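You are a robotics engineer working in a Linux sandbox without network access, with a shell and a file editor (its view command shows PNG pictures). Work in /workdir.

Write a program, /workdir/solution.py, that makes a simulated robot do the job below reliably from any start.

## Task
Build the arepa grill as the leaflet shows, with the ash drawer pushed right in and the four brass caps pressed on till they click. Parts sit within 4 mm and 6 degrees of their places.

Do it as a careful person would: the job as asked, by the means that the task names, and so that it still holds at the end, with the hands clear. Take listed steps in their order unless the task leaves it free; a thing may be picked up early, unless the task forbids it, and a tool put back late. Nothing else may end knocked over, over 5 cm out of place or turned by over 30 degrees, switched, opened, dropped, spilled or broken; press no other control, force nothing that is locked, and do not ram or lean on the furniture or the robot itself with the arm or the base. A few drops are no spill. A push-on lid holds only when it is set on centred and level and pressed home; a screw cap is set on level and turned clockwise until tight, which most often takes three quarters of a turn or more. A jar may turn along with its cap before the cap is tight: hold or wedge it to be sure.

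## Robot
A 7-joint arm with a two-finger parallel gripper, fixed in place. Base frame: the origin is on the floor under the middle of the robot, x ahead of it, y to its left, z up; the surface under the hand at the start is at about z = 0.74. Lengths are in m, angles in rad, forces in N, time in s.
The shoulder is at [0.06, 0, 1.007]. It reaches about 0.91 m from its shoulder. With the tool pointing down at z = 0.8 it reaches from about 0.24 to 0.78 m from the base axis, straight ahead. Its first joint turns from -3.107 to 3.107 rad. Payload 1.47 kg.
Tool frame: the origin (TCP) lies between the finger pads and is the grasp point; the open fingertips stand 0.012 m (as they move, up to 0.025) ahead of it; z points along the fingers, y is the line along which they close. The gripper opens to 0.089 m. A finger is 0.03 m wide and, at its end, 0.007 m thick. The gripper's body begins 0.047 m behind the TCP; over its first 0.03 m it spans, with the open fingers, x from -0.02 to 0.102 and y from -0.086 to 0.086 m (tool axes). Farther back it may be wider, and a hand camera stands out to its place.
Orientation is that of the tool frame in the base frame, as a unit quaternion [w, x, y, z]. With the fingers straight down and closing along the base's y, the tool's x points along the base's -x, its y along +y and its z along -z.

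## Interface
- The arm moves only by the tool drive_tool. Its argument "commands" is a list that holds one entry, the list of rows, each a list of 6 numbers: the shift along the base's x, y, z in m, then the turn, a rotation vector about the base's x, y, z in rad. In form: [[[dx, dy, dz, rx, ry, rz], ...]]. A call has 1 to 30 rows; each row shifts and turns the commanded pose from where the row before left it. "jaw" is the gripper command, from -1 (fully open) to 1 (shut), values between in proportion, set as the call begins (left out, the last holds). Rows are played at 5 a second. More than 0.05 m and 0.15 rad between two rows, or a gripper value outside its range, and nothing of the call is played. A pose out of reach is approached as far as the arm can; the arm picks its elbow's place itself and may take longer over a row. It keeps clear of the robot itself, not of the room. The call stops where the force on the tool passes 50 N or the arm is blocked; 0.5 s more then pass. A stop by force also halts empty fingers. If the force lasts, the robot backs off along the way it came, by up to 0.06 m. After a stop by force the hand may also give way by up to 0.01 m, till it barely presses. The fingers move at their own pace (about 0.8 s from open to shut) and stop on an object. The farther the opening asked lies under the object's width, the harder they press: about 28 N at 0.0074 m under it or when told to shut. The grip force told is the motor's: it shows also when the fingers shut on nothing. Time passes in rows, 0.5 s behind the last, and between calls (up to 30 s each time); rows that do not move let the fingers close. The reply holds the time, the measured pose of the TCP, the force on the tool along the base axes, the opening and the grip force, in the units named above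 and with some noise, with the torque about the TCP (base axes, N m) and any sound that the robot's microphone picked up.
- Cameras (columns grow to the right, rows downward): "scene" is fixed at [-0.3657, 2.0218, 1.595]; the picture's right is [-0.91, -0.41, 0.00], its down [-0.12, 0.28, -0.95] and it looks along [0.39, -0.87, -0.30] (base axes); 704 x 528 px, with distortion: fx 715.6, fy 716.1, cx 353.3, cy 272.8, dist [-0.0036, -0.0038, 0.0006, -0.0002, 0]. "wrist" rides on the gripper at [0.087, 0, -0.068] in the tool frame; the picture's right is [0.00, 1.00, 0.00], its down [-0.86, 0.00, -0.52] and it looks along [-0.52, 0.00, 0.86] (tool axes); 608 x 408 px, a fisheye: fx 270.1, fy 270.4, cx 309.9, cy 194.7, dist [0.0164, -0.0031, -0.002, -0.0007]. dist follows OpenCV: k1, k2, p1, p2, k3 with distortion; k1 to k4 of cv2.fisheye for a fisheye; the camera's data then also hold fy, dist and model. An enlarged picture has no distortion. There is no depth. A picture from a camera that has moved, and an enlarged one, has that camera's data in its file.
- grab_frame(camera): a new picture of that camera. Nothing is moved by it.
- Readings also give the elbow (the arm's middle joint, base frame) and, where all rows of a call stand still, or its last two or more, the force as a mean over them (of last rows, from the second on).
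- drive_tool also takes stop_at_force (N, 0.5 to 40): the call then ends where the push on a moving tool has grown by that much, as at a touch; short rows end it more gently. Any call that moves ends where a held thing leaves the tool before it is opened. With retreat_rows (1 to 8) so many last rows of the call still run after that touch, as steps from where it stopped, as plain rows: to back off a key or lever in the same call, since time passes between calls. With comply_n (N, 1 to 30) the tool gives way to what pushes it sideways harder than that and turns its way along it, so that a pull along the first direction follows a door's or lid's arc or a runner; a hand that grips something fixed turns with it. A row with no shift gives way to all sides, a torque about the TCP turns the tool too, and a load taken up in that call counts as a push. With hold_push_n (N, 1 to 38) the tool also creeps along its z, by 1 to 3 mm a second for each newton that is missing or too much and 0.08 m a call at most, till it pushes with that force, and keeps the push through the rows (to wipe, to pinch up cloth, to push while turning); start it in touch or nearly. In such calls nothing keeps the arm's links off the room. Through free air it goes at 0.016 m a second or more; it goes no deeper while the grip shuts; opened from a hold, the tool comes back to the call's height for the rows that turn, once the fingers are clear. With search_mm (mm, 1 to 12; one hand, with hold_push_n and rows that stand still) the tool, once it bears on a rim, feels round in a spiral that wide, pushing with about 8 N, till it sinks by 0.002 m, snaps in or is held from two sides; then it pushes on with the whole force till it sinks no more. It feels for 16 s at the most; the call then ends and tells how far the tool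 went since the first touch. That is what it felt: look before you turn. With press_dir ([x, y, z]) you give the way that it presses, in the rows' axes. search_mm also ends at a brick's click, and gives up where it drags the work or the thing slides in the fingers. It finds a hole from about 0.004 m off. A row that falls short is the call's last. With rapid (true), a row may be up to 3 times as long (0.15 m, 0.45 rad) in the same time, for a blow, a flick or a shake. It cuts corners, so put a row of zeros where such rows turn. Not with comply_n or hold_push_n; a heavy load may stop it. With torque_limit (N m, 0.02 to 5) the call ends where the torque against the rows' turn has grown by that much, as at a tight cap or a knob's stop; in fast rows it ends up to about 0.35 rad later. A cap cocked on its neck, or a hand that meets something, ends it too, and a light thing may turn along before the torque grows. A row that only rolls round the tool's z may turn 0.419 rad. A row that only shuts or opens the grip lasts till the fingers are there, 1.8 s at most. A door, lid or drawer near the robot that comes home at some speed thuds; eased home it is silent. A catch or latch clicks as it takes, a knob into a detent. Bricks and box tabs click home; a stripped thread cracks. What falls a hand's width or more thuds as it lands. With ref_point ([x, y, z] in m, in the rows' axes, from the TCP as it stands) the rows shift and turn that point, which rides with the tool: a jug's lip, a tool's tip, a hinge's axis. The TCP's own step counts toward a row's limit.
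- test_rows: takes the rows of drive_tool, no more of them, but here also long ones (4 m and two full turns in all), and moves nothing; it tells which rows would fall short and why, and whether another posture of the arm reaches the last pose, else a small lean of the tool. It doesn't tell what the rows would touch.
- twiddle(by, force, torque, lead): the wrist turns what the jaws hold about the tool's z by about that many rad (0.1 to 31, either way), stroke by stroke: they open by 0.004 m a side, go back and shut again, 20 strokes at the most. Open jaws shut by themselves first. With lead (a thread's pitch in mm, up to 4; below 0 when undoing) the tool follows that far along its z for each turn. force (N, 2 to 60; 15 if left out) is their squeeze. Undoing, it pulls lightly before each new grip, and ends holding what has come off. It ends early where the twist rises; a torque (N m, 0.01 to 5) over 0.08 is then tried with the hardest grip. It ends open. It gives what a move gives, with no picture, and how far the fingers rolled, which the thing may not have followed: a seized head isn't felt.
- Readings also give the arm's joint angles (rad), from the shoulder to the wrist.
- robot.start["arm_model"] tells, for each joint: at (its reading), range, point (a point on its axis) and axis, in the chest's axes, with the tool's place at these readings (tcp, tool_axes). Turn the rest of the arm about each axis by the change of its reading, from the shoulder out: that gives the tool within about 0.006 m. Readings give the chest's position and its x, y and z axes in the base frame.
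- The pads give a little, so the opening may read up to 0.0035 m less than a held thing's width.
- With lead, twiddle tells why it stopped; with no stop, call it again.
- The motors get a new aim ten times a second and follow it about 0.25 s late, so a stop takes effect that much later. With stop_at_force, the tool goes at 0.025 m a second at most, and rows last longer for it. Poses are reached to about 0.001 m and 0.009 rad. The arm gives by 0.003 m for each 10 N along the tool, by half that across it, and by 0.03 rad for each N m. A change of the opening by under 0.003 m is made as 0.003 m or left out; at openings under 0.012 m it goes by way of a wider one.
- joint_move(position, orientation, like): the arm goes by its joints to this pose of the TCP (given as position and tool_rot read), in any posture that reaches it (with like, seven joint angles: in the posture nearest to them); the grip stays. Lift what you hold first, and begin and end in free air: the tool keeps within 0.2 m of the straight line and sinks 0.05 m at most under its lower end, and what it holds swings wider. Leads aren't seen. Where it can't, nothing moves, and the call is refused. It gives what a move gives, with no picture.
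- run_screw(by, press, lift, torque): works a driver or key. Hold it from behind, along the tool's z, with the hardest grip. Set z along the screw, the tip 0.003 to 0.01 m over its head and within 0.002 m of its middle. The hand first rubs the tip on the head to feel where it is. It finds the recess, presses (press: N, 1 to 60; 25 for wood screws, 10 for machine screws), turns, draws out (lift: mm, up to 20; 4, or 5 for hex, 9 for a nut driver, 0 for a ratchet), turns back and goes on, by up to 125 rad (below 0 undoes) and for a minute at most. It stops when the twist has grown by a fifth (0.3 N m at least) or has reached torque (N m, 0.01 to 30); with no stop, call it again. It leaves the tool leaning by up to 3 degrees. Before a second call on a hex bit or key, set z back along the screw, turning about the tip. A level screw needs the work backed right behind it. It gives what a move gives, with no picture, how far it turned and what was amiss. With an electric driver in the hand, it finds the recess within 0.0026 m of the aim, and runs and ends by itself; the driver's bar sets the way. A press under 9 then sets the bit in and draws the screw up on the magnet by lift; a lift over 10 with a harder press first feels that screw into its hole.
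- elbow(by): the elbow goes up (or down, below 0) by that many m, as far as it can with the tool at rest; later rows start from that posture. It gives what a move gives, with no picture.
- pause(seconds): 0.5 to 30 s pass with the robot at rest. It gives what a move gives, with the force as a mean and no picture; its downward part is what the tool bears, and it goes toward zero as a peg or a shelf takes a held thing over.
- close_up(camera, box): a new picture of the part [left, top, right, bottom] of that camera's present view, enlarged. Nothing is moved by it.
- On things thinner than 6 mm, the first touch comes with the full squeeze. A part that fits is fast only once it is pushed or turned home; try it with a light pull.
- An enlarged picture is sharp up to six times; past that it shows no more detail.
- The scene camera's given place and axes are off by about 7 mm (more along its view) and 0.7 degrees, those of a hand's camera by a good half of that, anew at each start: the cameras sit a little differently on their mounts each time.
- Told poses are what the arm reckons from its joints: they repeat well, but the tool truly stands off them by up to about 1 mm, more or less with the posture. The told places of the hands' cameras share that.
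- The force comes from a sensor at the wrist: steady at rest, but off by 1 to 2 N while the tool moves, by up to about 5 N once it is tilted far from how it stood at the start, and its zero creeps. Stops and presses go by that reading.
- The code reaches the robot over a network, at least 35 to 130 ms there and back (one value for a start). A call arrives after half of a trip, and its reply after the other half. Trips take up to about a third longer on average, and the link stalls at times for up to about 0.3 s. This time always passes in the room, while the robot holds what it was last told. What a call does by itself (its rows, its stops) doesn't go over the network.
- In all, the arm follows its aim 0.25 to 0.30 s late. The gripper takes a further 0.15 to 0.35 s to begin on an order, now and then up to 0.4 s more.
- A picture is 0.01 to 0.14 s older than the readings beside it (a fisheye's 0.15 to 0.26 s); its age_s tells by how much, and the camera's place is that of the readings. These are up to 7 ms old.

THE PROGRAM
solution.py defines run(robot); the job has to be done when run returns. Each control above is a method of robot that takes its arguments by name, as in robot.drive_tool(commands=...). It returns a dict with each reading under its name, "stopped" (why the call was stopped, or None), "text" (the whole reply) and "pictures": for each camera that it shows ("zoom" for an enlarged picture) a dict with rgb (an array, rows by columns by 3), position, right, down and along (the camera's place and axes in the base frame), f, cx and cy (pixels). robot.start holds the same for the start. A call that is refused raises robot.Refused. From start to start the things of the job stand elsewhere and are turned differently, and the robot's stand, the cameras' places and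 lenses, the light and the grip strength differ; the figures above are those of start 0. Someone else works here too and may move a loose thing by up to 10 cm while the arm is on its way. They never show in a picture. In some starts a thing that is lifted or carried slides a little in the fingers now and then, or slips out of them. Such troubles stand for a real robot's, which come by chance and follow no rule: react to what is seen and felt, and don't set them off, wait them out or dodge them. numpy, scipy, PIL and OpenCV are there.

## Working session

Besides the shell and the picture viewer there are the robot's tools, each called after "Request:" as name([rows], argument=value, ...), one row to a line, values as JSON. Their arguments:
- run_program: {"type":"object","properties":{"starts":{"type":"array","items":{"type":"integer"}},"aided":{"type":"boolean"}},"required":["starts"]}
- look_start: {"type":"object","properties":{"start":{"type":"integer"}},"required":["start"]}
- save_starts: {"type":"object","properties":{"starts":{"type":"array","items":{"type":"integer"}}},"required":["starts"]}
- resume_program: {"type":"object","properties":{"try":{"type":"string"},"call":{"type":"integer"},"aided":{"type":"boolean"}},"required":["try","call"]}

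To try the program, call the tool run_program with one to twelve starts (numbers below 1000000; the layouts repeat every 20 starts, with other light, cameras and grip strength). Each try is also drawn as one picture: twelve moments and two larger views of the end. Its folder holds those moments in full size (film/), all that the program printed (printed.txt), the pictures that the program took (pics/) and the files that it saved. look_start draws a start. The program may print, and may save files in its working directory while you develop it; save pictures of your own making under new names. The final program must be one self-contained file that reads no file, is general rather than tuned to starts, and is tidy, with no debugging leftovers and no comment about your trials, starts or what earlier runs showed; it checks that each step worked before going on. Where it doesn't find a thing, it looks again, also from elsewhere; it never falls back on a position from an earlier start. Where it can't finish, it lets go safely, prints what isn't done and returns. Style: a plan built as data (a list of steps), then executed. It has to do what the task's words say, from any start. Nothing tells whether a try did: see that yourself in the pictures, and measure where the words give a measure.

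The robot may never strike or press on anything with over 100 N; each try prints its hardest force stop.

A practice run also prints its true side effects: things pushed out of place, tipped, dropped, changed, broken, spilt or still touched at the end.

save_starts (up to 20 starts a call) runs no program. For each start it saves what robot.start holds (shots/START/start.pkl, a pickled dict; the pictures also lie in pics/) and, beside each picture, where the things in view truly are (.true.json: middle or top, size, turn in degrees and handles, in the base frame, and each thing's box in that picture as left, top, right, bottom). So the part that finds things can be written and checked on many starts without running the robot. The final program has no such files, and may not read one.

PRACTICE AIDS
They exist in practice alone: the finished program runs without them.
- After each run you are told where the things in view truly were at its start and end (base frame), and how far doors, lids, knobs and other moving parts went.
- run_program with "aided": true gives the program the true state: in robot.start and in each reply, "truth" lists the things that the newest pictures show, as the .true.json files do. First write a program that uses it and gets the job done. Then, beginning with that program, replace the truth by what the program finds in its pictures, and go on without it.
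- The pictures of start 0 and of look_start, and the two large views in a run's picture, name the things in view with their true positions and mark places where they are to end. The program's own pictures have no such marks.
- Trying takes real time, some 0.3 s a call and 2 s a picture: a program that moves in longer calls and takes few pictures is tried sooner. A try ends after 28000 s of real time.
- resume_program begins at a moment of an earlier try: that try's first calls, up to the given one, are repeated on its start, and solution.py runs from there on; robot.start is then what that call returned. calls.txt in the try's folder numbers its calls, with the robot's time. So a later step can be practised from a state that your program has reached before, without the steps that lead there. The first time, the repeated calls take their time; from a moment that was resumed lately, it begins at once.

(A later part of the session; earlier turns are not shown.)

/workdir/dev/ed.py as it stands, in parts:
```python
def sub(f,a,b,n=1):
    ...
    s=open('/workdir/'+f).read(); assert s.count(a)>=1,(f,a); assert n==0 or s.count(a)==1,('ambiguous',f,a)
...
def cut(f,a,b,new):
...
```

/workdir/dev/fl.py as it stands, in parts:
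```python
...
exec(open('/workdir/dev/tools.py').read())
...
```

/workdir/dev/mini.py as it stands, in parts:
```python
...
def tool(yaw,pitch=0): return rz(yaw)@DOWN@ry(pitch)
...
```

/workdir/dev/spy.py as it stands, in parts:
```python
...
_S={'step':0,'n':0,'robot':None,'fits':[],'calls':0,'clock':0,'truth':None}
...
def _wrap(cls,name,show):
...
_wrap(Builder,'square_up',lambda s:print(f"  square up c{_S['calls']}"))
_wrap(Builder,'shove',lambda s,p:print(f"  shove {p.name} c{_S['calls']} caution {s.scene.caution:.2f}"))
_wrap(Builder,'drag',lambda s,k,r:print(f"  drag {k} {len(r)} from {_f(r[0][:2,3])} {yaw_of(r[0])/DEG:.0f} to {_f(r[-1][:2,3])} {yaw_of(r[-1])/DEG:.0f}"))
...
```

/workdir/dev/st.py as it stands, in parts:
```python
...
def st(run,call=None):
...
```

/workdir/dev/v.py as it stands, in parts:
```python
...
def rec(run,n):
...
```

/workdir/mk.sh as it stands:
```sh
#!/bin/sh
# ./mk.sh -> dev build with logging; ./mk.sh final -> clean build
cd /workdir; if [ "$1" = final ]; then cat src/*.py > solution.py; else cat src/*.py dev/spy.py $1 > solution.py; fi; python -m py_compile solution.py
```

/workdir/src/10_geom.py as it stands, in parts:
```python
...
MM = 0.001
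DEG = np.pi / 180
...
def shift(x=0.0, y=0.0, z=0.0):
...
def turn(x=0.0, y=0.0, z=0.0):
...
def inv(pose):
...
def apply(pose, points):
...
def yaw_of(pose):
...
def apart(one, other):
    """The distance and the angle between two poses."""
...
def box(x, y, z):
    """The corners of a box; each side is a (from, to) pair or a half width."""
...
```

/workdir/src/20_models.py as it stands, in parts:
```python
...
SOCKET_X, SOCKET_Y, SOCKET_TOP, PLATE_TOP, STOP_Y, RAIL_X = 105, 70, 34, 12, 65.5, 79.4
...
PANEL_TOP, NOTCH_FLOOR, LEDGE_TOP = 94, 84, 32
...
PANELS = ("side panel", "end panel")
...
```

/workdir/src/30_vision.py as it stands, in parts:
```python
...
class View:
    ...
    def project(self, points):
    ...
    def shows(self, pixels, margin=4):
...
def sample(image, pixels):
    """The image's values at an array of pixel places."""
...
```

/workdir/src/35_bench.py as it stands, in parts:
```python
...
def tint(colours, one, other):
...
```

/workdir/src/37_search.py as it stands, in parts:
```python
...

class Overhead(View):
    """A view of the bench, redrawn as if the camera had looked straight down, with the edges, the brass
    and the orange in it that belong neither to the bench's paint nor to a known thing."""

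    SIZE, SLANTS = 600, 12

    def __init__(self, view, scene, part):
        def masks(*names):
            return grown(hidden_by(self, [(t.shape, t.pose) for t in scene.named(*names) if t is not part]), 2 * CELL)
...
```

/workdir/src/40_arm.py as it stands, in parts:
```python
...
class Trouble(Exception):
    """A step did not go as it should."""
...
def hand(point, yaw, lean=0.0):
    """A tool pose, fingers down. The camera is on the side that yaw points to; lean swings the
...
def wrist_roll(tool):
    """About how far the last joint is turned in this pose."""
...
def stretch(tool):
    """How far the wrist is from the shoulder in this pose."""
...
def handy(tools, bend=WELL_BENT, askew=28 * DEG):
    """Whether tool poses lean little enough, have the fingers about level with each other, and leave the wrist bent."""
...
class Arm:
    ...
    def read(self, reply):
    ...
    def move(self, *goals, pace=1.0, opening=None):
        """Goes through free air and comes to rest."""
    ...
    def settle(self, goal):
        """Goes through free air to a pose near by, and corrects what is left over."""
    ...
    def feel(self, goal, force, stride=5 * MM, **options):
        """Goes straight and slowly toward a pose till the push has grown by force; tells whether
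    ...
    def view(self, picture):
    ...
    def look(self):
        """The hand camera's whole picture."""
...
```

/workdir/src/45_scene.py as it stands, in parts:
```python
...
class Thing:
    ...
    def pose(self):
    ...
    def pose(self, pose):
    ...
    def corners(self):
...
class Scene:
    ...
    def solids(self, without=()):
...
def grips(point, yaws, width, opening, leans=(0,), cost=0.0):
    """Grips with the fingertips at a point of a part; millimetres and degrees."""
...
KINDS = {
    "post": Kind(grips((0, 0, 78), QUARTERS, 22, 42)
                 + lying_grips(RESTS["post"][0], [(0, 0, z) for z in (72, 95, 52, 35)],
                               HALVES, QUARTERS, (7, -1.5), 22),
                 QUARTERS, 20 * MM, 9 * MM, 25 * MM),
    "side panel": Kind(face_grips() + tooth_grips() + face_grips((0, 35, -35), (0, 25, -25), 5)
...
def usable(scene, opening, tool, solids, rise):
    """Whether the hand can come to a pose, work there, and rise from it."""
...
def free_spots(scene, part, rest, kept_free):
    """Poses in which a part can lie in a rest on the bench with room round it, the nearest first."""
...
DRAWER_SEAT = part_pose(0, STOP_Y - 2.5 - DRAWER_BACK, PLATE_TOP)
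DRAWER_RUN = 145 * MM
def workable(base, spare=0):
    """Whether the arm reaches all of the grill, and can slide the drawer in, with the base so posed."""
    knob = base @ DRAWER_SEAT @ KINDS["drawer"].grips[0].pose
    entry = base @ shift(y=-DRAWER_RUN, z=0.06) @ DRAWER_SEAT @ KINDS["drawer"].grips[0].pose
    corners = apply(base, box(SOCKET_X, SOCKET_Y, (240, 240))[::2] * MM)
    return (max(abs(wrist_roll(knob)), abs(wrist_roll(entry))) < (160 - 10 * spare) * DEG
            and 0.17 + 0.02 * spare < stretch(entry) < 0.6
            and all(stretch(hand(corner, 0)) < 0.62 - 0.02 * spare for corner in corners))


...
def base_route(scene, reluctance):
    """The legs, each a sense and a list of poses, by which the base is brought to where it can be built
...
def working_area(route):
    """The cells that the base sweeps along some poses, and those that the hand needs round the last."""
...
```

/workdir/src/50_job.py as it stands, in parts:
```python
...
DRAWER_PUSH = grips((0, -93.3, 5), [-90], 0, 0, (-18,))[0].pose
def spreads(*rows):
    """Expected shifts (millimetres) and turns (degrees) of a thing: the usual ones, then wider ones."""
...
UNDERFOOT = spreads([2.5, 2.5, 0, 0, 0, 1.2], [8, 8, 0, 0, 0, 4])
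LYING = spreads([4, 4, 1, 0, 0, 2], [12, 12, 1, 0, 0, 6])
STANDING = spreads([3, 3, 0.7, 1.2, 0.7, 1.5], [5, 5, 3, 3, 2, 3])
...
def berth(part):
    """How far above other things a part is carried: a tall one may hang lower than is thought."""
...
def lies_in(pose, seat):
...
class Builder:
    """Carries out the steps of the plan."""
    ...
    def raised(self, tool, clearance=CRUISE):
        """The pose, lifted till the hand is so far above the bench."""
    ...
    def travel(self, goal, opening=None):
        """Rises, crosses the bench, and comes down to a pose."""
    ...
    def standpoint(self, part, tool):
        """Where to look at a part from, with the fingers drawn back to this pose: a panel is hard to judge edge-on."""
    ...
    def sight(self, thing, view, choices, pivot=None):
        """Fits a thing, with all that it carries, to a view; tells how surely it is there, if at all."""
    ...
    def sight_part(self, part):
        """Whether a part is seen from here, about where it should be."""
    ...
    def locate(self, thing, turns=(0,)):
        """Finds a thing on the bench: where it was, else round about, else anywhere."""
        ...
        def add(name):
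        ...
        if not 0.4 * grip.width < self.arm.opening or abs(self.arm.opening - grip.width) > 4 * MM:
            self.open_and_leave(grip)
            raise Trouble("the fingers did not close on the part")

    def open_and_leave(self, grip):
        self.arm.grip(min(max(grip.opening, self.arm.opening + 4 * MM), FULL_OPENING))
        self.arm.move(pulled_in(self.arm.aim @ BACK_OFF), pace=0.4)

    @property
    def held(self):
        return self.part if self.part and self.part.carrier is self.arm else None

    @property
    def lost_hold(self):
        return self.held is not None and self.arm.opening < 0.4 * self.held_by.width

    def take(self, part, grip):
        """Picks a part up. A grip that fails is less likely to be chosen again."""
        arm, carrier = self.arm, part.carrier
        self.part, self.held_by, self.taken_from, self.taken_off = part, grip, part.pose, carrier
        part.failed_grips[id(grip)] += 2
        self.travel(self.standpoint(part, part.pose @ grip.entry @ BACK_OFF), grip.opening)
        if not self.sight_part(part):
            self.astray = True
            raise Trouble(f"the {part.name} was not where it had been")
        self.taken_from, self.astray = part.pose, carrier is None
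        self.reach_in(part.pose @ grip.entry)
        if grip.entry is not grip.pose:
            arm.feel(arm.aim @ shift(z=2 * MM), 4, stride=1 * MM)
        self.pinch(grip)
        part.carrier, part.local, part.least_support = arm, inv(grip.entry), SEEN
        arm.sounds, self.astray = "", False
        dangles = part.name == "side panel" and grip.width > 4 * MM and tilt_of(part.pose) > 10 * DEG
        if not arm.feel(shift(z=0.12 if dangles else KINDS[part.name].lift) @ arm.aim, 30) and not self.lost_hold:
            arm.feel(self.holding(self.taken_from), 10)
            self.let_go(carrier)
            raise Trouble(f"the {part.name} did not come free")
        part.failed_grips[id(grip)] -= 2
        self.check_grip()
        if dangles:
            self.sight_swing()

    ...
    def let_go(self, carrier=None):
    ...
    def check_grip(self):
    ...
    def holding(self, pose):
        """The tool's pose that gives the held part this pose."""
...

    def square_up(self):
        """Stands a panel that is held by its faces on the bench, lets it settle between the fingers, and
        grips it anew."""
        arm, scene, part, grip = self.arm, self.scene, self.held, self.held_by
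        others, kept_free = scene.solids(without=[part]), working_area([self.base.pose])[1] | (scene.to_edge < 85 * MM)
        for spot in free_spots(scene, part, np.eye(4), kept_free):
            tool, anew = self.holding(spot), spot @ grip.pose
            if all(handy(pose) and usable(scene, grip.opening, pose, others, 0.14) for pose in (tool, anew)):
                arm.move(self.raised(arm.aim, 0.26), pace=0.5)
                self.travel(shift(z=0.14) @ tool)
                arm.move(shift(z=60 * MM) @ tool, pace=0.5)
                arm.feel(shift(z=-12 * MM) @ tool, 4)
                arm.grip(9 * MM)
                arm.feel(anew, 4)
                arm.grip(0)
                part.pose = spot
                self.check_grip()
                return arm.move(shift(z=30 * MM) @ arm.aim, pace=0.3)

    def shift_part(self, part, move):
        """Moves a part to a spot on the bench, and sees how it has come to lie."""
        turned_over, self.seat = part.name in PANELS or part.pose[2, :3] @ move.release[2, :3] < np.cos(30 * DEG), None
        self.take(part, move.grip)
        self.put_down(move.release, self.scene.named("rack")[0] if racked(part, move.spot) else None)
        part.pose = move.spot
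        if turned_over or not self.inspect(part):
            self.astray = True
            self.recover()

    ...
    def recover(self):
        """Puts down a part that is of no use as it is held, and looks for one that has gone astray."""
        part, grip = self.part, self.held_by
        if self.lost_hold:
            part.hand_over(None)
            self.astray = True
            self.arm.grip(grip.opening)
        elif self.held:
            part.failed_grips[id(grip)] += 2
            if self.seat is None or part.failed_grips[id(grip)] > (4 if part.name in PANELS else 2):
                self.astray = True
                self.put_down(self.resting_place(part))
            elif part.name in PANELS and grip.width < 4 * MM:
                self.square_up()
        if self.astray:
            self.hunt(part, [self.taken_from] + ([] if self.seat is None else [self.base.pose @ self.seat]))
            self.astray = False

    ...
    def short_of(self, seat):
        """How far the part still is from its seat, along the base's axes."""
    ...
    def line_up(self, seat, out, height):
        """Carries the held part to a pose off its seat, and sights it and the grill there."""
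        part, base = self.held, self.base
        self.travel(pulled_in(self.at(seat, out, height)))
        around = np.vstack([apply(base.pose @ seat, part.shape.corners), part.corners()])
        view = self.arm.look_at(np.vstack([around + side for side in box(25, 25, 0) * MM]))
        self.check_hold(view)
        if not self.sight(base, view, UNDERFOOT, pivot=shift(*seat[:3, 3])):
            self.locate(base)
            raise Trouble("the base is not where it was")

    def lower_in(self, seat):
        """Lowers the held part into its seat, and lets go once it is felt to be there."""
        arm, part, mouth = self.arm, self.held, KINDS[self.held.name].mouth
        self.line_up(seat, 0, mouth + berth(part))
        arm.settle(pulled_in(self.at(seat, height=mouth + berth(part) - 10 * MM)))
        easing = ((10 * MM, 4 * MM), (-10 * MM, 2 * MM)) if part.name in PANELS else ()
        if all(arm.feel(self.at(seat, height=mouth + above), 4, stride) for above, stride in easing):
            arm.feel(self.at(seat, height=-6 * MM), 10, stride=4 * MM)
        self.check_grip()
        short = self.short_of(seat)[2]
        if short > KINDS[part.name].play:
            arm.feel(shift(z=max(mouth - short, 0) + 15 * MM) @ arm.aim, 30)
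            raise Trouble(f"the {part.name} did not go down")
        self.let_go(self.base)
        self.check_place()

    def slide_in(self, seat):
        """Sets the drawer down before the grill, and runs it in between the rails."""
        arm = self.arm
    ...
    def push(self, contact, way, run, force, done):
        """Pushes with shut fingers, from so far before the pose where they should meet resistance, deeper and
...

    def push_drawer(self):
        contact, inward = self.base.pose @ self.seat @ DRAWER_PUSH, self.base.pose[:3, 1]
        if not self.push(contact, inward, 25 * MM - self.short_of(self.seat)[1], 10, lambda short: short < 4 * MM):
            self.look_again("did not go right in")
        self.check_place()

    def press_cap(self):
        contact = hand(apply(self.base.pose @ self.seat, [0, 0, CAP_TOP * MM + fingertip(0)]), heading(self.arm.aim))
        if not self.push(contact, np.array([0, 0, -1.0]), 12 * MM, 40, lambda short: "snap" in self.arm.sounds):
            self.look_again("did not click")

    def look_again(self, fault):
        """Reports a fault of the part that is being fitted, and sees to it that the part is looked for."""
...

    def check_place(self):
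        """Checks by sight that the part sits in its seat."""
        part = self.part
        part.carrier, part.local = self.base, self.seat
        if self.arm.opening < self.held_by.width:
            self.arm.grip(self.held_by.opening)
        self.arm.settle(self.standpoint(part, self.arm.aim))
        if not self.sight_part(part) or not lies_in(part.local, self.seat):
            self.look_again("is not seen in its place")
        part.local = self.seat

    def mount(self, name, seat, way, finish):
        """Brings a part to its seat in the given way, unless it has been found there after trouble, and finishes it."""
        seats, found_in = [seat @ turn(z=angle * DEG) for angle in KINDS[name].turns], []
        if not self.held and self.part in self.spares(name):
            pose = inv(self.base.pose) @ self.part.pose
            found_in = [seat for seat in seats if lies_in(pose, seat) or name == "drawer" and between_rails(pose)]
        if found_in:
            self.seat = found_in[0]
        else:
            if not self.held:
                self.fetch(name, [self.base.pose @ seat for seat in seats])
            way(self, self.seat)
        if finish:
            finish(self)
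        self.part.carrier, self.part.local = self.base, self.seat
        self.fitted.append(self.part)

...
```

View /workdir/pics/m.png

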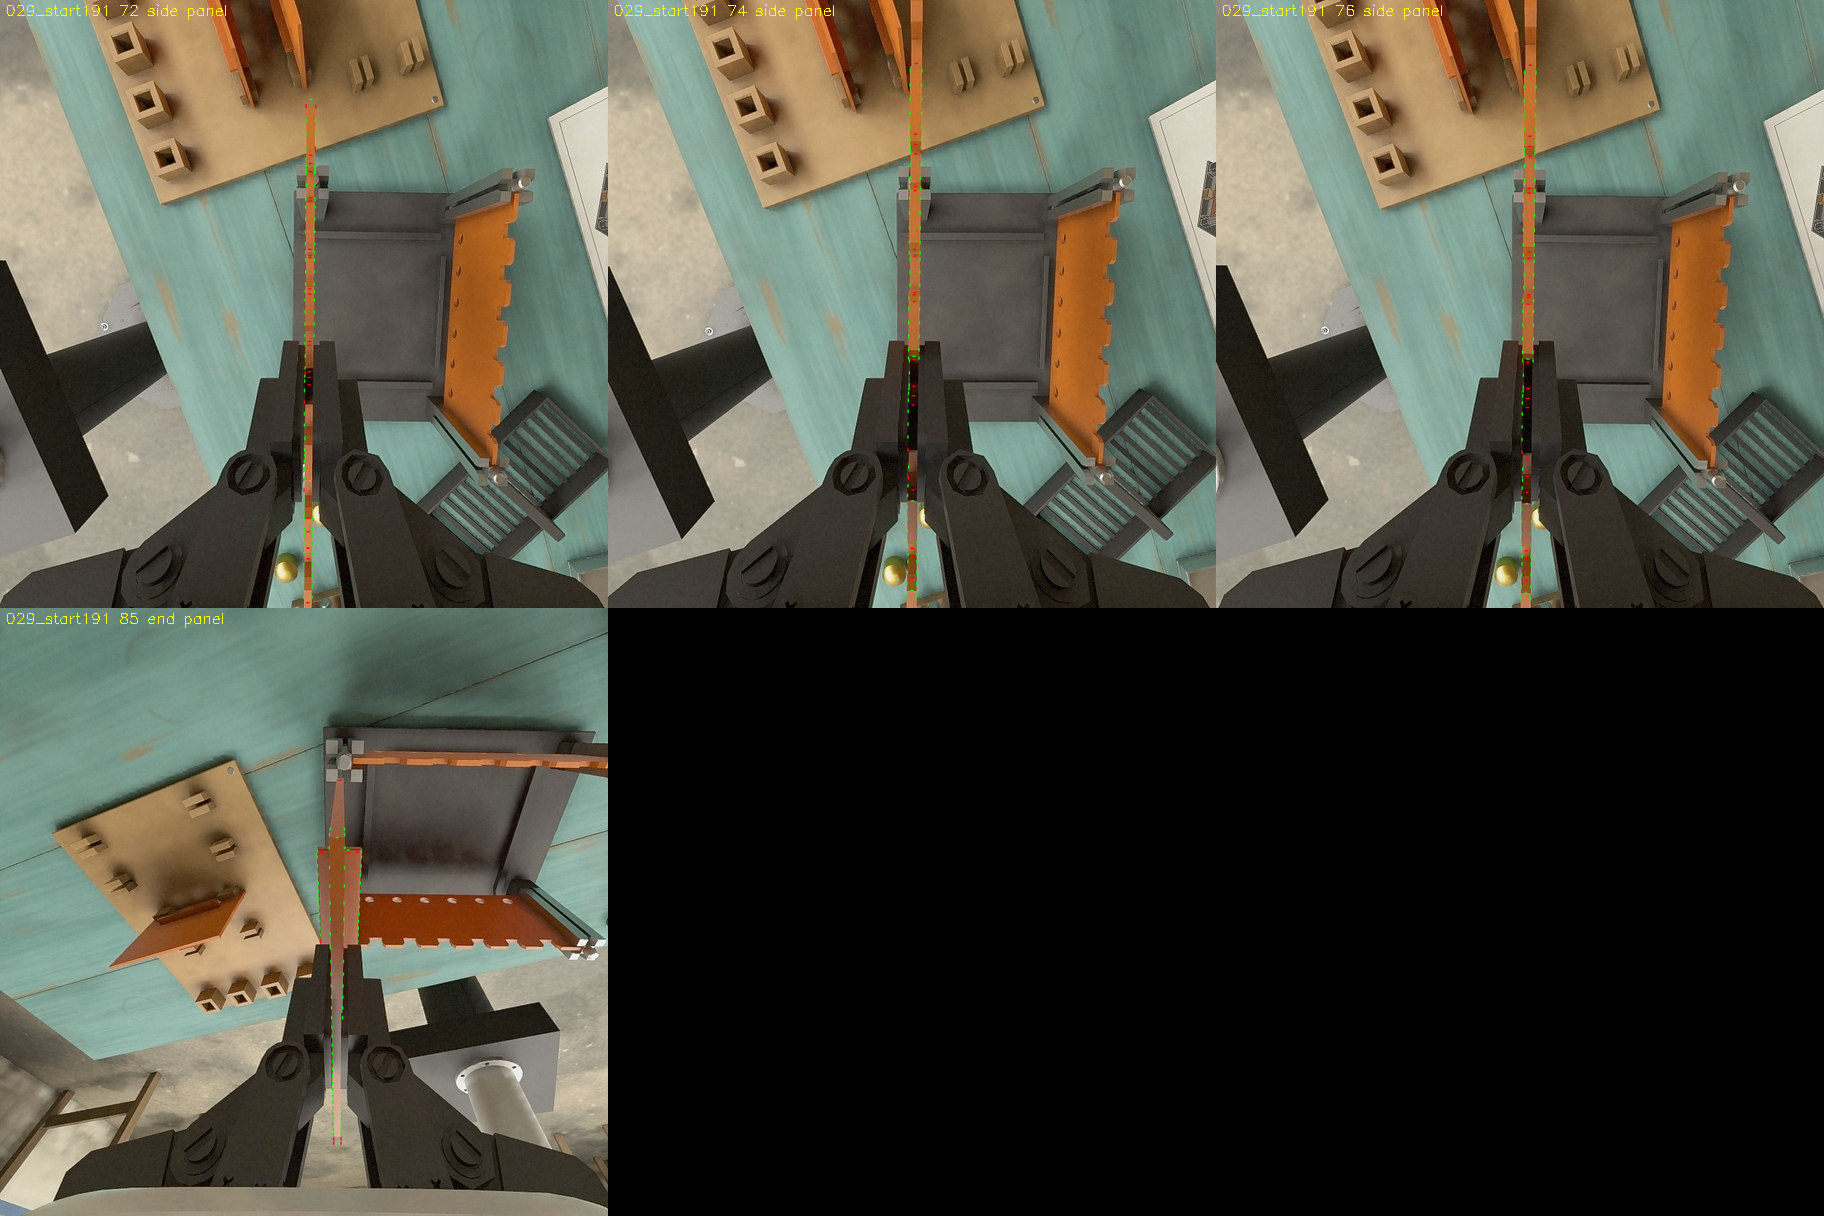

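```bash
cd /workdir && cat > /tmp/a.py <<'E'
import glob,re,numpy as np
R=[]
for f in sorted(glob.glob('/workdir/runs/0[12][0-9]_*/printed.txt')):
    run=f.split('/')[3]
    if run[:3] not in('018','019','024','028','029'): continue
    L=open(f).read().splitlines(); w=None
    for i,l in enumerate(L):
        m=re.match(r'  take (\w+) panel.* lean (\d+) w (\d+)',l)
        if m: w=int(m[3]); lean=m[2]; first=True
        m=re.match(r'  s\d+ c\d+ (\w+) panel \(held\) sup (\S+).* d\[(.*?)\]\[(.*?)\]',l)
        if m and w==3:
            d=np.array(m[3].split(),float); a=np.array(m[4].split(),float)
            nxt=next((x for x in L[i+1:i+9] if 'let go' in x or re.match(r'\w',x)),'')
            R.append((np.linalg.norm(d),np.abs(a).max(),run,m[1],lean,m[2],d,a,nxt[:60]))
print(len(R)); 
for r in sorted(R,key=lambda r:-r[0])[:16]: print(f"{r[0]:.1f}",*r[2:])
print(np.percentile([r[0] for r in R],[50,90,95]),np.percentile([r[1] for r in R],[50,90,95,98]))
for r in sorted(R,key=lambda r:-r[1])[:8]: print(f"{r[0]:.1f}",*r[2:])
for r in R:
    if 'let go' not in r[-1]: print('F',f"{r[0]:.1f}",*r[2:])
E
python /tmp/a.py; sed -n 1,60p src/35_bench.py
```

```text
232
16.1 024_start167 side 0 0.72/99 [  1.4   0.1 -16. ] [ 0.2  0.2 -0.5]   let go at [-0.9 -69.7 38.2] F[-0.6 0.1 -3.0] w2.8
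16.0 024_start170 side 0 0.72/106 [  0.2  -0.4 -16. ] [-0.2  0.4  0.4]   let go at [1.2 70.0 35.0] F[2.5 -2.0 -3.1] w2.9
13.3 029_start191 side 25 0.64>0.76>0.79/103 [ 0.9  1.  13.2] [ 0.5 -3.3 -0.2] side panel 2 of 2: the side panel did not go down
10.4 024_start165 side 0 0.63/101 [  1.    0.2 -10.3] [ 0.1  0.1 -0.2]   let go at [0.0 70.7 34.5] F[-0.3 -0.7 -2.5] w2.9
9.4 024_start167 side 0 0.39/88 [ 0.1  0.  -9.4] [ 0.2 -0.2 -0.6]   let go at [-0.9 -69.7 38.2] F[-0.6 0.1 -3.0] w2.8
9.2 024_start170 side 0 0.47/93 [ 0.2 -0.4 -9.2] [-0.1 -0.4  0.6]   let go at [1.2 70.0 35.0] F[2.5 -2.0 -3.1] w2.9
9.2 024_start165 side 0 0.46/105 [ 0.1  0.4 -9.2] [-0.2 -0.1  0.2]   let go at [0.0 70.7 34.5] F[-0.3 -0.7 -2.5] w2.9
9.1 024_start171 end 0 0.57/86 [ 0.   0.1 -9.1] [-0.1  0.1  0.8] end panel 1 of 2: the end panel did not go down
7.4 024_start160 side 25 0.52/93 [ 0.  -0.5 -7.4] [ 0.  -0.  -0.2]   let go at [0.7 -69.8 33.5] F[-0.7 -0.8 -2.5] w2.9
7.4 024_start165 side 0 0.74/101 [-0.  -0.4 -7.4] [ 0.1  0.8 -0.2]   let go at [0.4 -70.5 33.7] F[-0.2 -0.4 -3.6] w2.9
6.6 018_start83 side 0 0.60>0.67>0.68/90 [ 1.4 -0.3  6.4] [0.3 4.9 0.2] side panel 1 of 2: the side panel did not go down
5.8 024_start165 side 0 0.58/110 [-0.1 -0.6 -5.8] [ 0.   0.  -0.1]   let go at [0.4 -70.5 33.7] F[-0.2 -0.4 -3.6] w2.9
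5.6 024_start160 side 25 0.62/92 [ 0.3 -0.3 -5.6] [ 0.1  0.1 -0.1]   let go at [0.7 -69.8 33.5] F[-0.7 -0.8 -2.5] w2.9
4.9 018_start83 side 0 0.46>0.52>0.55/96 [-1.   0.2 -4.8] [  0.4 -13.1   0.8] side panel 1 of 2: the side panel did not go down
3.8 028_start182 end 0 0.90/85 [ 1.5 -0.1  3.5] [0.2 0.  0.1]   let go at [105.5 0.1 37.6] F[0.1 1.2 -2.9] w2.8
3.7 024_start167 side 0 0.67>0.64>0.78>0.78/97 [-0.8  0.1 -3.6] [ 0.   0.4 -0.5]   let go at [-0.9 -69.7 38.2] F[-0.6 0.1 -3.0] w2.8
[1.22265918 2.64612534 5.71314083] [0.3   0.6   0.7   2.804]
2.4 018_start83 side 0 0.43>0.49>0.66/91 [ 0.4 -0.3  2.3] [  0.4 -18.2  -0.4] side panel 1 of 2: the side panel did not go down
4.9 018_start83 side 0 0.46>0.52>0.55/96 [-1.   0.2 -4.8] [  0.4 -13.1   0.8] side panel 1 of 2: the side panel did not go down
2.2 018_start83 side 0 0.52>0.57>0.65/92 [ 0.4 -0.4  2.1] [  0.8 -11.6   0.4] side panel 1 of 2: the side panel did not go down
6.6 018_start83 side 0 0.60>0.67>0.68/90 [ 1.4 -0.3  6.4] [0.3 4.9 0.2] side panel 1 of 2: the side panel did not go down
13.3 029_start191 side 25 0.64>0.76>0.79/103 [ 0.9  1.  13.2] [ 0.5 -3.3 -0.2] side panel 2 of 2: the side panel did not go down
2.3 024_start171 end 0 0.70/72 [-0.2  0.1  2.3] [-2.5 -0.1  0.6] end panel 1 of 2: the end panel did not go down
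7.4 024_start165 side 0 0.74/101 [-0.  -0.4 -7.4] [ 0.1  0.8 -0.2]   let go at [0.4 -70.5 33.7] F[-0.2 -0.4 -3.6] w2.9
2.8 024_start170 end 0 0.87/103 [ 0.9 -0.5 -2.6] [-0.2  0.8  0.5]   let go at [104.9 1.2 36.2] F[1.8 0.2 -2.1] w2.9
F 6.6 018_start83 side 0 0.60>0.67>0.68/90 [ 1.4 -0.3  6.4] [0.3 4.9 0.2] side panel 1 of 2: the side panel did not go down
F 4.9 018_start83 side 0 0.46>0.52>0.55/96 [-1.   0.2 -4.8] [  0.4 -13.1   0.8] side panel 1 of 2: the side panel did not go down
F 2.4 018_start83 side 0 0.43>0.49>0.66/91 [ 0.4 -0.3  2.3] [  0.4 -18.2  -0.4] side panel 1 of 2: the side panel did not go down
F 2.2 018_start83 side 0 0.52>0.57>0.65/92 [ 0.4 -0.4  2.1] [  0.8 -11.6   0.4] side panel 1 of 2: the side panel did not go down
F 0.1 024_start171 end 0 0.55>0.55>0.59>0.48/88 [-0.1  0.1 -0. ] [-0.2  0.   0.8] end panel 1 of 2: the end panel did not go down
F 9.1 024_start171 end 0 0.57/86 [ 0.   0.1 -9.1] [-0.1  0.1  0.8] end panel 1 of 2: the end panel did not go down
F 2.3 024_start171 end 0 0.70/72 [-0.2  0.1  2.3] [-2.5 -0.1  0.6] end panel 1 of 2: the end panel did not go down
F 13.3 029_start191 side 25 0.64>0.76>0.79/103 [ 0.9  1.  13.2] [ 0.5 -3.3 -0.2] side panel 2 of 2: the side panel did not go down
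F 1.0 029_start191 side 25 0.80/102 [ 0.9  0.3 -0.1] [ 0.   0.1 -0. ] side panel 2 of 2: the side panel did not go down
F 1.4 029_start191 side 25 0.78/105 [ 0.3  1.4 -0.1] [ 0.2  0.1 -0.2] side panel 2 of 2: the side panel did not go down

# ------------------------------------------------------------------------- the bench from above

CELL = 2.5 * MM
GRID_X, GRID_Y = np.arange(0.15, 1.1, CELL), np.arange(-0.85, 0.85, CELL)
GRID = np.stack(np.meshgrid(GRID_X, GRID_Y, indexing="ij"), axis=-1)


def cell_of(points):
    cells = np.rint((np.asarray(points)[..., :2] - GRID[0, 0]) / CELL).astype(int)
    return np.clip(cells, 0, np.array(GRID.shape[:2]) - 1)


def values_at(grid, points):
    return grid[tuple(np.moveaxis(cell_of(points), -1, 0))]


def disc(radius):
    cells = int(round(radius / CELL))
    return (np.hypot(*np.mgrid[-cells:cells + 1, -cells:cells + 1]) <= cells + 0.3).astype(np.uint8)


def grown(mask, radius):
    return cv2.dilate(mask.astype(np.uint8), disc(radius)) > 0


def shrunk(mask, radius):
    return ~grown(~mask, radius)


def filled(size, cells):
    """A mask of the convex hull of some cells."""
    hull = cv2.convexHull(np.ascontiguousarray(cells[:, ::-1], np.int32))
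    return cv2.fillConvexPoly(np.zeros(size, np.uint8), hull, 1) > 0


def footprint(shape, pose):
    return np.any([filled(GRID.shape[:2], cell_of(apply(pose, solid))) for solid in shape.solids], axis=0)


def hidden_by(view, things):
    """The pixels of a view that the (shape, pose) things cover."""
    mask = np.zeros(view.rgb.shape[:2], bool)
    for shape, pose in things:
        for solid in shape.solids:
            points = np.vstack([solid] + [(solid + corner) / 2 for corner in solid[:16]])
            pixels = np.clip(view.project(apply(pose, points)), -2000, 2000)
            mask |= filled(mask.shape, np.rint(pixels[:, ::-1]))
    return mask


def distance_from(mask):
    """How far each cell lies from the mask; below zero within it."""
    if not mask.any():
        return np.ones(mask.shape)
    return CELL * (ndimage.distance_transform_edt(~mask) - ndimage.distance_transform_edt(mask))


def tint(colours, one, other):
    return np.log((colours[..., one] + 6) / (colours[..., other] + 6))
```

```bash
cd /workdir && cat > dev/n6.py <<'E'
exec(open('/workdir/dev/v.py').read().split("if __name__")[0])
import re
def profile(view,shape,pose,tool):
    side=np.sign(pose[:3,0]@tool[:3,0])
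    runs=side*np.arange(-40,41)*MM
    ends=np.array([[(side*shape.corners[:,0].max()+r,0,z*MM) for z in (3,PANEL_TOP)] for r in runs])
    px=view.project(apply(pose,ends)); px=px[np.arange(len(px)),px[...,1].argmin(axis=1)]
    ok=view.shows(px)
    strip=px[:,None]+np.outer(np.arange(-3,4),[1,0])
    red=tint(sample(view.rgb,strip).astype(float),0,1).max(axis=1)
    return runs[ok],red[ok]
n=0
for f in sorted(glob.glob('/workdir/runs/02[89]_*/printed.txt')):
    run=f.split('/')[3]; w=None
    for l in open(f):
        m=re.match(r'  take (\w+) panel.* lean (\d+) w (\d+)',l)
        if m: w=int(m[3]); lean=m[2]
        m=re.match(r'  s(\d+) c\d+ (\w+) panel \(held\)',l)
        if m and w==3:
            n+=1
            if n%3 and run!='029_start191': continue
            d=rec(run,m[1]); r,red=profile(d['view'],d['shape'],d['after'],d['tool'])
            print(run[4:],m[1],m[2],lean,f"{abs(r[-1])*1e3:.0f}" ,' '.join(f"{x*10:.0f}" for x in red[10::3]))
E
OMP_NUM_THREADS=1 python dev/n6.py
```

```text
start172 65 end 0 35 6 6 5 5 5 5 5 5 5 5 3 0 0 0 -0 -0 -1 0 -3 0 -4 -4
start173 74 end 0 34 7 7 7 7 7 6 6 6 6 6 4 1 1 1 0 -0 0 2 -3 -3 -3 -3
start174 60 side 0 1 8 8 8 8 8 8 8 8 8 8
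start175 58 side 45 37 8 8 9 7 7 8 8 8 8 7 8 10 9 8 7 5 5 6 6 4 4 4 2
start176 50 side 0 0 7 7 8 7 7 7 7 7 7 7 -4
start176 62 end 0 35 5 5 5 5 5 5 4 4 4 4 1 0 0 0 0 -0 -1 1 -3 -4 -3 -3
start177 56 end 0 34 6 6 6 6 6 5 5 5 5 5 1 0 0 0 1 0 1 -2 -3 2 2 2
start178 77 end 0 32 9 9 8 8 7 5 5 5 4 5 2 0 1 1 2 -0 1 0 -1 -3 -4
start179 56 side 25 19 8 8 8 7 8 8 8 8 8 8 8 8 8 8 8 10 9
start180 38 side 0 3 8 8 8 8 8 8 8 8 8 8
start180 50 end 0 34 7 6 6 6 6 6 6 5 5 5 2 1 2 7 2 0 -1 1 -3 -3 -3 -3
start181 79 end 0 33 6 5 5 4 4 4 4 4 4 4 1 0 0 0 0 0 -1 -3 -3 -2 -3 3
start182 69 side 0 2 7 8 8 7 7 7 7 7 8 7 -2
start183 69 side 0 4 8 9 8 7 7 8 7 8 8 8 -3 -2
start183 81 end 0 35 8 8 8 7 7 7 6 6 5 5 3 3 2 2 1 1 1 2 -1 -3 -2 -2
start184 60 end 0 35 5 4 4 4 4 4 3 3 3 3 2 2 2 2 1 2 -1 2 -2 -2 1 -2
start185 56 side 0 1 8 8 7 7 7 8 7 8 7 7 -3
start186 69 side 0 1 8 8 8 7 8 8 8 7 8 7 -3
start186 81 end 0 36 7 6 5 5 5 5 5 4 4 4 2 0 1 0 0 -0 -0 1 -3 -3 -4 -3 -3
start187 63 end 0 29 5 5 5 4 4 4 4 4 3 3 2 1 0 0 0 -2 0 3 1 -4
start188 62 side 0 3 8 7 7 7 7 7 7 7 7 7 -2 -3
start189 49 side 25 19 7 7 7 5 6 7 7 7 7 7 3 5 5 7 7 7 7
start190 60 side 0 2 7 7 8 8 8 8 8 8 8 8 -2
start190 72 end 0 34 8 8 8 7 8 7 7 7 6 5 3 2 1 1 0 -0 0 2 -3 -3 -3 -3
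start191 68 side 0 4 8 8 8 8 8 8 8 8 8
start191 72 side 25 28 8 8 8 7 8 8 8 8 8 7 3 4 6 7 6 5 5 5 5 5
start191 74 side 25 13 9 7 7 9 8 8 8 8 8 8 8 8 9 9 7
start191 76 side 25 14 7 7 8 9 8 8 8 8 8 8 8 8 9 8 7
start191 85 end 0 30 9 8 6 6 6 6 6 6 5 5 4 1 1 1 1 1 -2 -3 -3 -3 -3
start191 89 end 0 31 8 7 6 6 5 5 5 5 5 4 3 1 1 1 -1 1 0 -3 -3 -4 -2
start192 53 end 0 32 6 6 6 6 6 6 5 5 5 5 1 1 1 1 0 0 1 -1 2 -3 -3
start193 86 end 0 30 7 6 6 6 5 5 5 5 4 4 2 1 0 1 3 0 0 -3 -3 -2 -4
start194 73 end 0 35 7 7 7 7 7 6 6 6 6 4 3 3 5 2 2 1 1 4 -1 -2 -2 -2
start195 88 end 0 33 8 6 6 6 6 5 5 5 5 4 2 0 1 0 0 -0 0 -2 -2 -2 -3 -3
```

```bash
cd /workdir && cp -r src data/src_029 && cat > /tmp/e.py <<'E'
exec(open('/workdir/dev/ed.py').read())
# A
sub('J','''LYING = spreads(''','''FROM_BEFORE = spreads([2.5, 0, 0, 0, 0, 1.2], [8, 8, 0, 0, 0, 4])
LYING = spreads(''')
sub('J','''        if not self.sight(base, view, UNDERFOOT, pivot=shift(*seat[:3, 3])):''',
'''        if not self.sight(base, view, FROM_BEFORE if out else UNDERFOOT, pivot=shift(*seat[:3, 3])):''')
cut('J','    def push_drawer(self):','    def press_cap(self):','''    def push_drawer(self):
        """Pushes the drawer right in; if it seems to stop short, once more after a look at the base from above."""
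        for _ in range(2):
            contact, run = self.base.pose @ self.seat @ DRAWER_PUSH, 25 * MM - self.short_of(self.seat)[1]
            if self.push(contact, self.base.pose[:3, 1], run, 10, lambda short: short < 4 * MM) and self.seen_seated():
                return
            self.locate(self.base)
        self.look_again("did not go right in")

''')
cut('J','    def check_place(self):','    def mount(self','''    def seen_seated(self):
        """Whether the part is seen to sit in its seat."""
        part = self.part
        part.carrier, part.local = self.base, self.seat
        if self.arm.opening < self.held_by.width:
            self.arm.grip(self.held_by.opening)
        self.arm.settle(self.standpoint(part, self.arm.aim))
        return self.sight_part(part) and lies_in(part.local, self.seat)

''')
sub('J','''        self.let_go(self.base)
        self.check_place()
''','''        self.let_go(self.base)
        if not self.seen_seated():
            self.look_again("is not seen in its place")
        part.local = seat
''')
# B
cut('J','    def square_up(self):','    def shift_part(self','''    def square_up(self):
        """Stands a panel that is held by its faces on the bench, lets it settle between the fingers, sees
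        where it ends, and grips it anew."""
        arm, scene, part, grip = self.arm, self.scene, self.held, self.held_by
        others, kept_free = scene.solids(without=[part]), working_area([self.base.pose])[1] | (scene.to_edge < 85 * MM)
        end = np.sign(grip.pose[0, 0]) * part.shape.corners[:, 0].max()
        near_end = shift(x=end - np.sign(end) * 75 * MM - grip.pose[0, 3]) @ grip.pose
        for spot in free_spots(scene, part, np.eye(4), kept_free):
            tools = self.holding(spot), spot @ grip.pose, spot @ near_end
            if all(handy(tool) and usable(scene, grip.opening, tool, others, 0.14) for tool in tools):
                arm.move(self.raised(arm.aim, 0.26), pace=0.5)
                self.travel(shift(z=0.14) @ tools[0])
                arm.move(shift(z=60 * MM) @ tools[0], pace=0.5)
                arm.feel(shift(z=-12 * MM) @ tools[0], 4)
                arm.grip(9 * MM)
                arm.feel(tools[1], 4)
                for _ in range(2):
                    arm.feel(spot @ near_end, 4)
                    spot = spot @ shift(x=overhang(arm.look(), spot, end))
                arm.feel(spot @ grip.pose, 4)
                arm.grip(0)
                part.pose = spot
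                self.check_grip()
                return arm.move(shift(z=30 * MM) @ arm.aim, pace=0.3)

''')
sub('J','''(4 if part.name in PANELS else 2):''','''(6 if self.by_faces else 4 if part.name in PANELS else 2):''')
sub('J','''            elif part.name in PANELS and grip.width < 4 * MM:
''','''            elif self.by_faces:
''')
sub('J','''    def take(self, part, grip):''','''    @property
    def by_faces(self):
        """Whether a panel is held by its faces, between which it can slide and swing."""
        return self.held.name in PANELS and self.held_by.width < 4 * MM

    def take(self, part, grip):''')
sub('J','''        self.line_up(seat, 0, mouth + berth(part))
''','''        self.line_up(seat, 0, mouth + berth(part))
        slid, swing = apart(part.local, inv(self.held_by.pose))
        if self.by_faces and (slid > 6 * MM or swing > 2.5 * DEG):
            raise Trouble(f"the {part.name} has slid in the fingers")
''')
sub('F','''class Overhead(View):''','''def overhang(view, pose, end):
    """How far a panel that stands on the bench is off along its length, by where its orange ends. The camera
    looks along it from above, with the end that lies at that x toward the top of the picture."""
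    runs = np.sign(end) * np.arange(-40, 41) * MM
    corners = view.project(apply(pose, [[(end + run, 0, z * MM) for z in (3, PANEL_TOP)] for run in runs]))
    outer = corners[np.arange(len(runs)), corners[..., 1].argmin(axis=1)]
    across = outer[view.shows(outer), None] + np.outer(np.arange(-14, 15), [1, 0])
    orange = tint(sample(view.rgb, across).astype(float), 0, 1).max(axis=1) > 0.2
    return runs[np.cumsum(orange - 0.5).argmax()]


class Overhead(View):''')
# D
sub('S','0.17 + 0.02 * spare < stretch(entry)','0.183 + 0.015 * spare < stretch(entry)')
sub('spy','''_wrap(Builder,'shove',''','''_ov0=overhang
def overhang(view,pose,end):
    r=_ov0(view,pose,end); print(f"  overhang c{_S['calls']} {r*1000:.0f} end {end*1000:.0f}"); return r
_wrap(Builder,'shove',''')
E
python /tmp/e.py && ./mk.sh && awk 'length>120' src/*.py; grep -n "check_place" src/*.py dev/spy.py
cat > dev/b2.py <<'E'
exec(open('/workdir/dev/st.py').read())
import re
seen=set()
for f in sorted(glob.glob('/workdir/runs/02[89]_*/printed.txt')):
    run=f.split('/')[3]; n=int(run.split('start')[1])%20
    c=int(re.search(r'== base c(\d+)',open(f).read())[1]); sc=st(run,c)
    out=[]
    for lo,sp in ((0.17,0.02),(0.183,0.015)):
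        def workable(base, spare=0):
            knob = base @ DRAWER_SEAT @ KINDS["drawer"].grips[0].pose
            entry = base @ shift(y=-DRAWER_RUN, z=0.06) @ DRAWER_SEAT @ KINDS["drawer"].grips[0].pose
            corners = apply(base, box(SOCKET_X, SOCKET_Y, (240, 240))[::2] * MM)
            return (max(abs(wrist_roll(knob)), abs(wrist_roll(entry))) < (160 - 10 * spare) * DEG and lo + sp * spare < stretch(entry) < 0.6 and all(stretch(hand(corner, 0)) < 0.62 - 0.02 * spare for corner in corners))
        legs=base_route(sc,.5); P=legs[-1][1][-1] if legs else sc.base.pose
        out.append(f"{[s for s,_ in legs]} {P[:2,3].round(3)} {yaw_of(P)/DEG:.0f} st {stretch(P@ shift(y=-DRAWER_RUN, z=0.06) @ DRAWER_SEAT @ KINDS['drawer'].grips[0].pose):.3f}")
    print(n,out[0],'' if out[0]==out[1] else '-> '+out[1],flush=True)
E
OMP_NUM_THREADS=1 python dev/b2.py
```

```text
            if self.seat is None or part.failed_grips[id(grip)] > (6 if self.by_faces else 4 if part.name in PANELS else 2):
12 [1] [ 0.576 -0.077] -76 st 0.194 -> [1] [ 0.571 -0.082] -71 st 0.215
13 [1, 0] [ 0.585 -0.041] -73 st 0.192 -> [1, 0] [ 0.58  -0.036] -68 st 0.207
14 [0, 1] [ 0.575 -0.074] -74 st 0.198 
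15 [1, 0] [0.578 0.073] -107 st 0.205 
16 [0, -1] [ 0.549 -0.028] -65 st 0.191 -> [0, -1] [ 0.469 -0.037] -55 st 0.200
17 [1, -1] [ 0.557 -0.031] -64 st 0.207 
18 [1, 0] [ 0.584 -0.023] -114 st 0.191 -> [1, 0] [ 0.579 -0.033] -69 st 0.199
19 [-1, 0] [0.573 0.018] -112 st 0.190 -> [-1, 0] [0.583 0.018] -112 st 0.198
0 [1] [0.583 0.018] -66 st 0.190 -> [0, 1] [ 0.508 -0.007] -126 st 0.200
1 [-1] [ 0.576 -0.075] -72 st 0.209 
2 [-1] [ 0.576 -0.073] -74 st 0.199 
3 [1] [ 0.536 -0.031] -63 st 0.195 -> [1] [ 0.541 -0.031] -63 st 0.199
4 [1] [ 0.556 -0.029] -66 st 0.194 -> [1] [ 0.561 -0.029] -66 st 0.198
5 [1] [ 0.577 -0.078] -77 st 0.191 -> [1] [ 0.562 -0.073] -72 st 0.198
6 [0, 1] [0.451 0.008] -48 st 0.192 -> [0, 1] [0.456 0.018] -43 st 0.214
7 [1] [ 0.568 -0.118] -77 st 0.207 
8 [0, 1] [ 0.57 -0.12] -80 st 0.196 -> [0, 1] [ 0.565 -0.13 ] -80 st 0.199
9 [-1] [0.581 0.022] -111 st 0.195 -> [-1] [0.576 0.022] -116 st 0.214
10 [1, -1] [0.573 0.08 ] -104 st 0.190 -> [1] [0.508 0.065] -119 st 0.211
11 [-1] [0.585 0.015] -67 st 0.192 -> [-1] [0.58 0.02] -62 st 0.207
12 [1] [ 0.579 -0.073] -75 st 0.195 -> [1] [ 0.569 -0.078] -65 st 0.238
13 [1, 0] [ 0.581 -0.045] -73 st 0.192 -> [1, 0] [ 0.581 -0.03 ] -68 st 0.205
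14 [0, 1] [ 0.57  -0.073] -74 st 0.195 -> [0, 1] [ 0.575 -0.073] -74 st 0.199
15 [-1, 1] [0.577 0.071] -107 st 0.203 
```

```bash
cd /workdir && cat > /tmp/e.py <<'E'
exec(open('/workdir/dev/ed.py').read())
sub('J','''            if self.seat is None or part.failed_grips[id(grip)] > (6 if self.by_faces else 4 if part.name in PANELS else 2):
''','''            patience = 6 if self.by_faces else 4 if part.name in PANELS else 2
            if self.seat is None or part.failed_grips[id(grip)] > patience:
''')
E
python /tmp/e.py; cat > dev/h8.py <<'E'

# ---- harness: grips face-held panels wrongly (as if they had slid), misjudges the base before the drawer's push
_H={'done':set(),'rng':None,'push':0}
_reach0=Builder.reach_in
def _reach(b,tool):
    if _H['rng'] is None: _H['rng']=np.random.default_rng(int(b.arm.robot.start['pictures']['wrist']['rgb'].astype(np.int64).sum()))
    rng=_H['rng']; part=b.part
    if part and part.name in PANELS and b.held_by.width<.004 and id(part) not in _H['done'] and part.carrier is not None:
        _H['done'].add(id(part))
        if rng.random()<.7:
            x,z,a=rng.uniform(-22,22),rng.uniform(0,12),rng.uniform(-14,14)
            P=part.pose; t=shift(*(P[:3,0]*x*MM+[0,0,z*MM]))@tool@turn(y=a*DEG)
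            if usable(b.scene,b.held_by.opening,t,b.scene.solids(),.03): print(f"  HARNESS grip off {x:.0f} {z:.0f} {a:.0f}"); tool=t
    return _reach0(b,tool)
Builder.reach_in=_reach
_pd0=Builder.push_drawer
def _pd(b):
    if not _H['push']: _H['push']=1; b.base.pose=b.base.pose@shift(y=.006); print('  HARNESS base off')
    _pd0(b)
PLAN=PLAN[:13]
_m0=Builder.mount
Builder.mount=lambda b,n,s,w,f:_m0(b,n,s,w,_pd if n=='drawer' else f)
E
./mk.sh dev/h8.py
```

```text
(no output)
```

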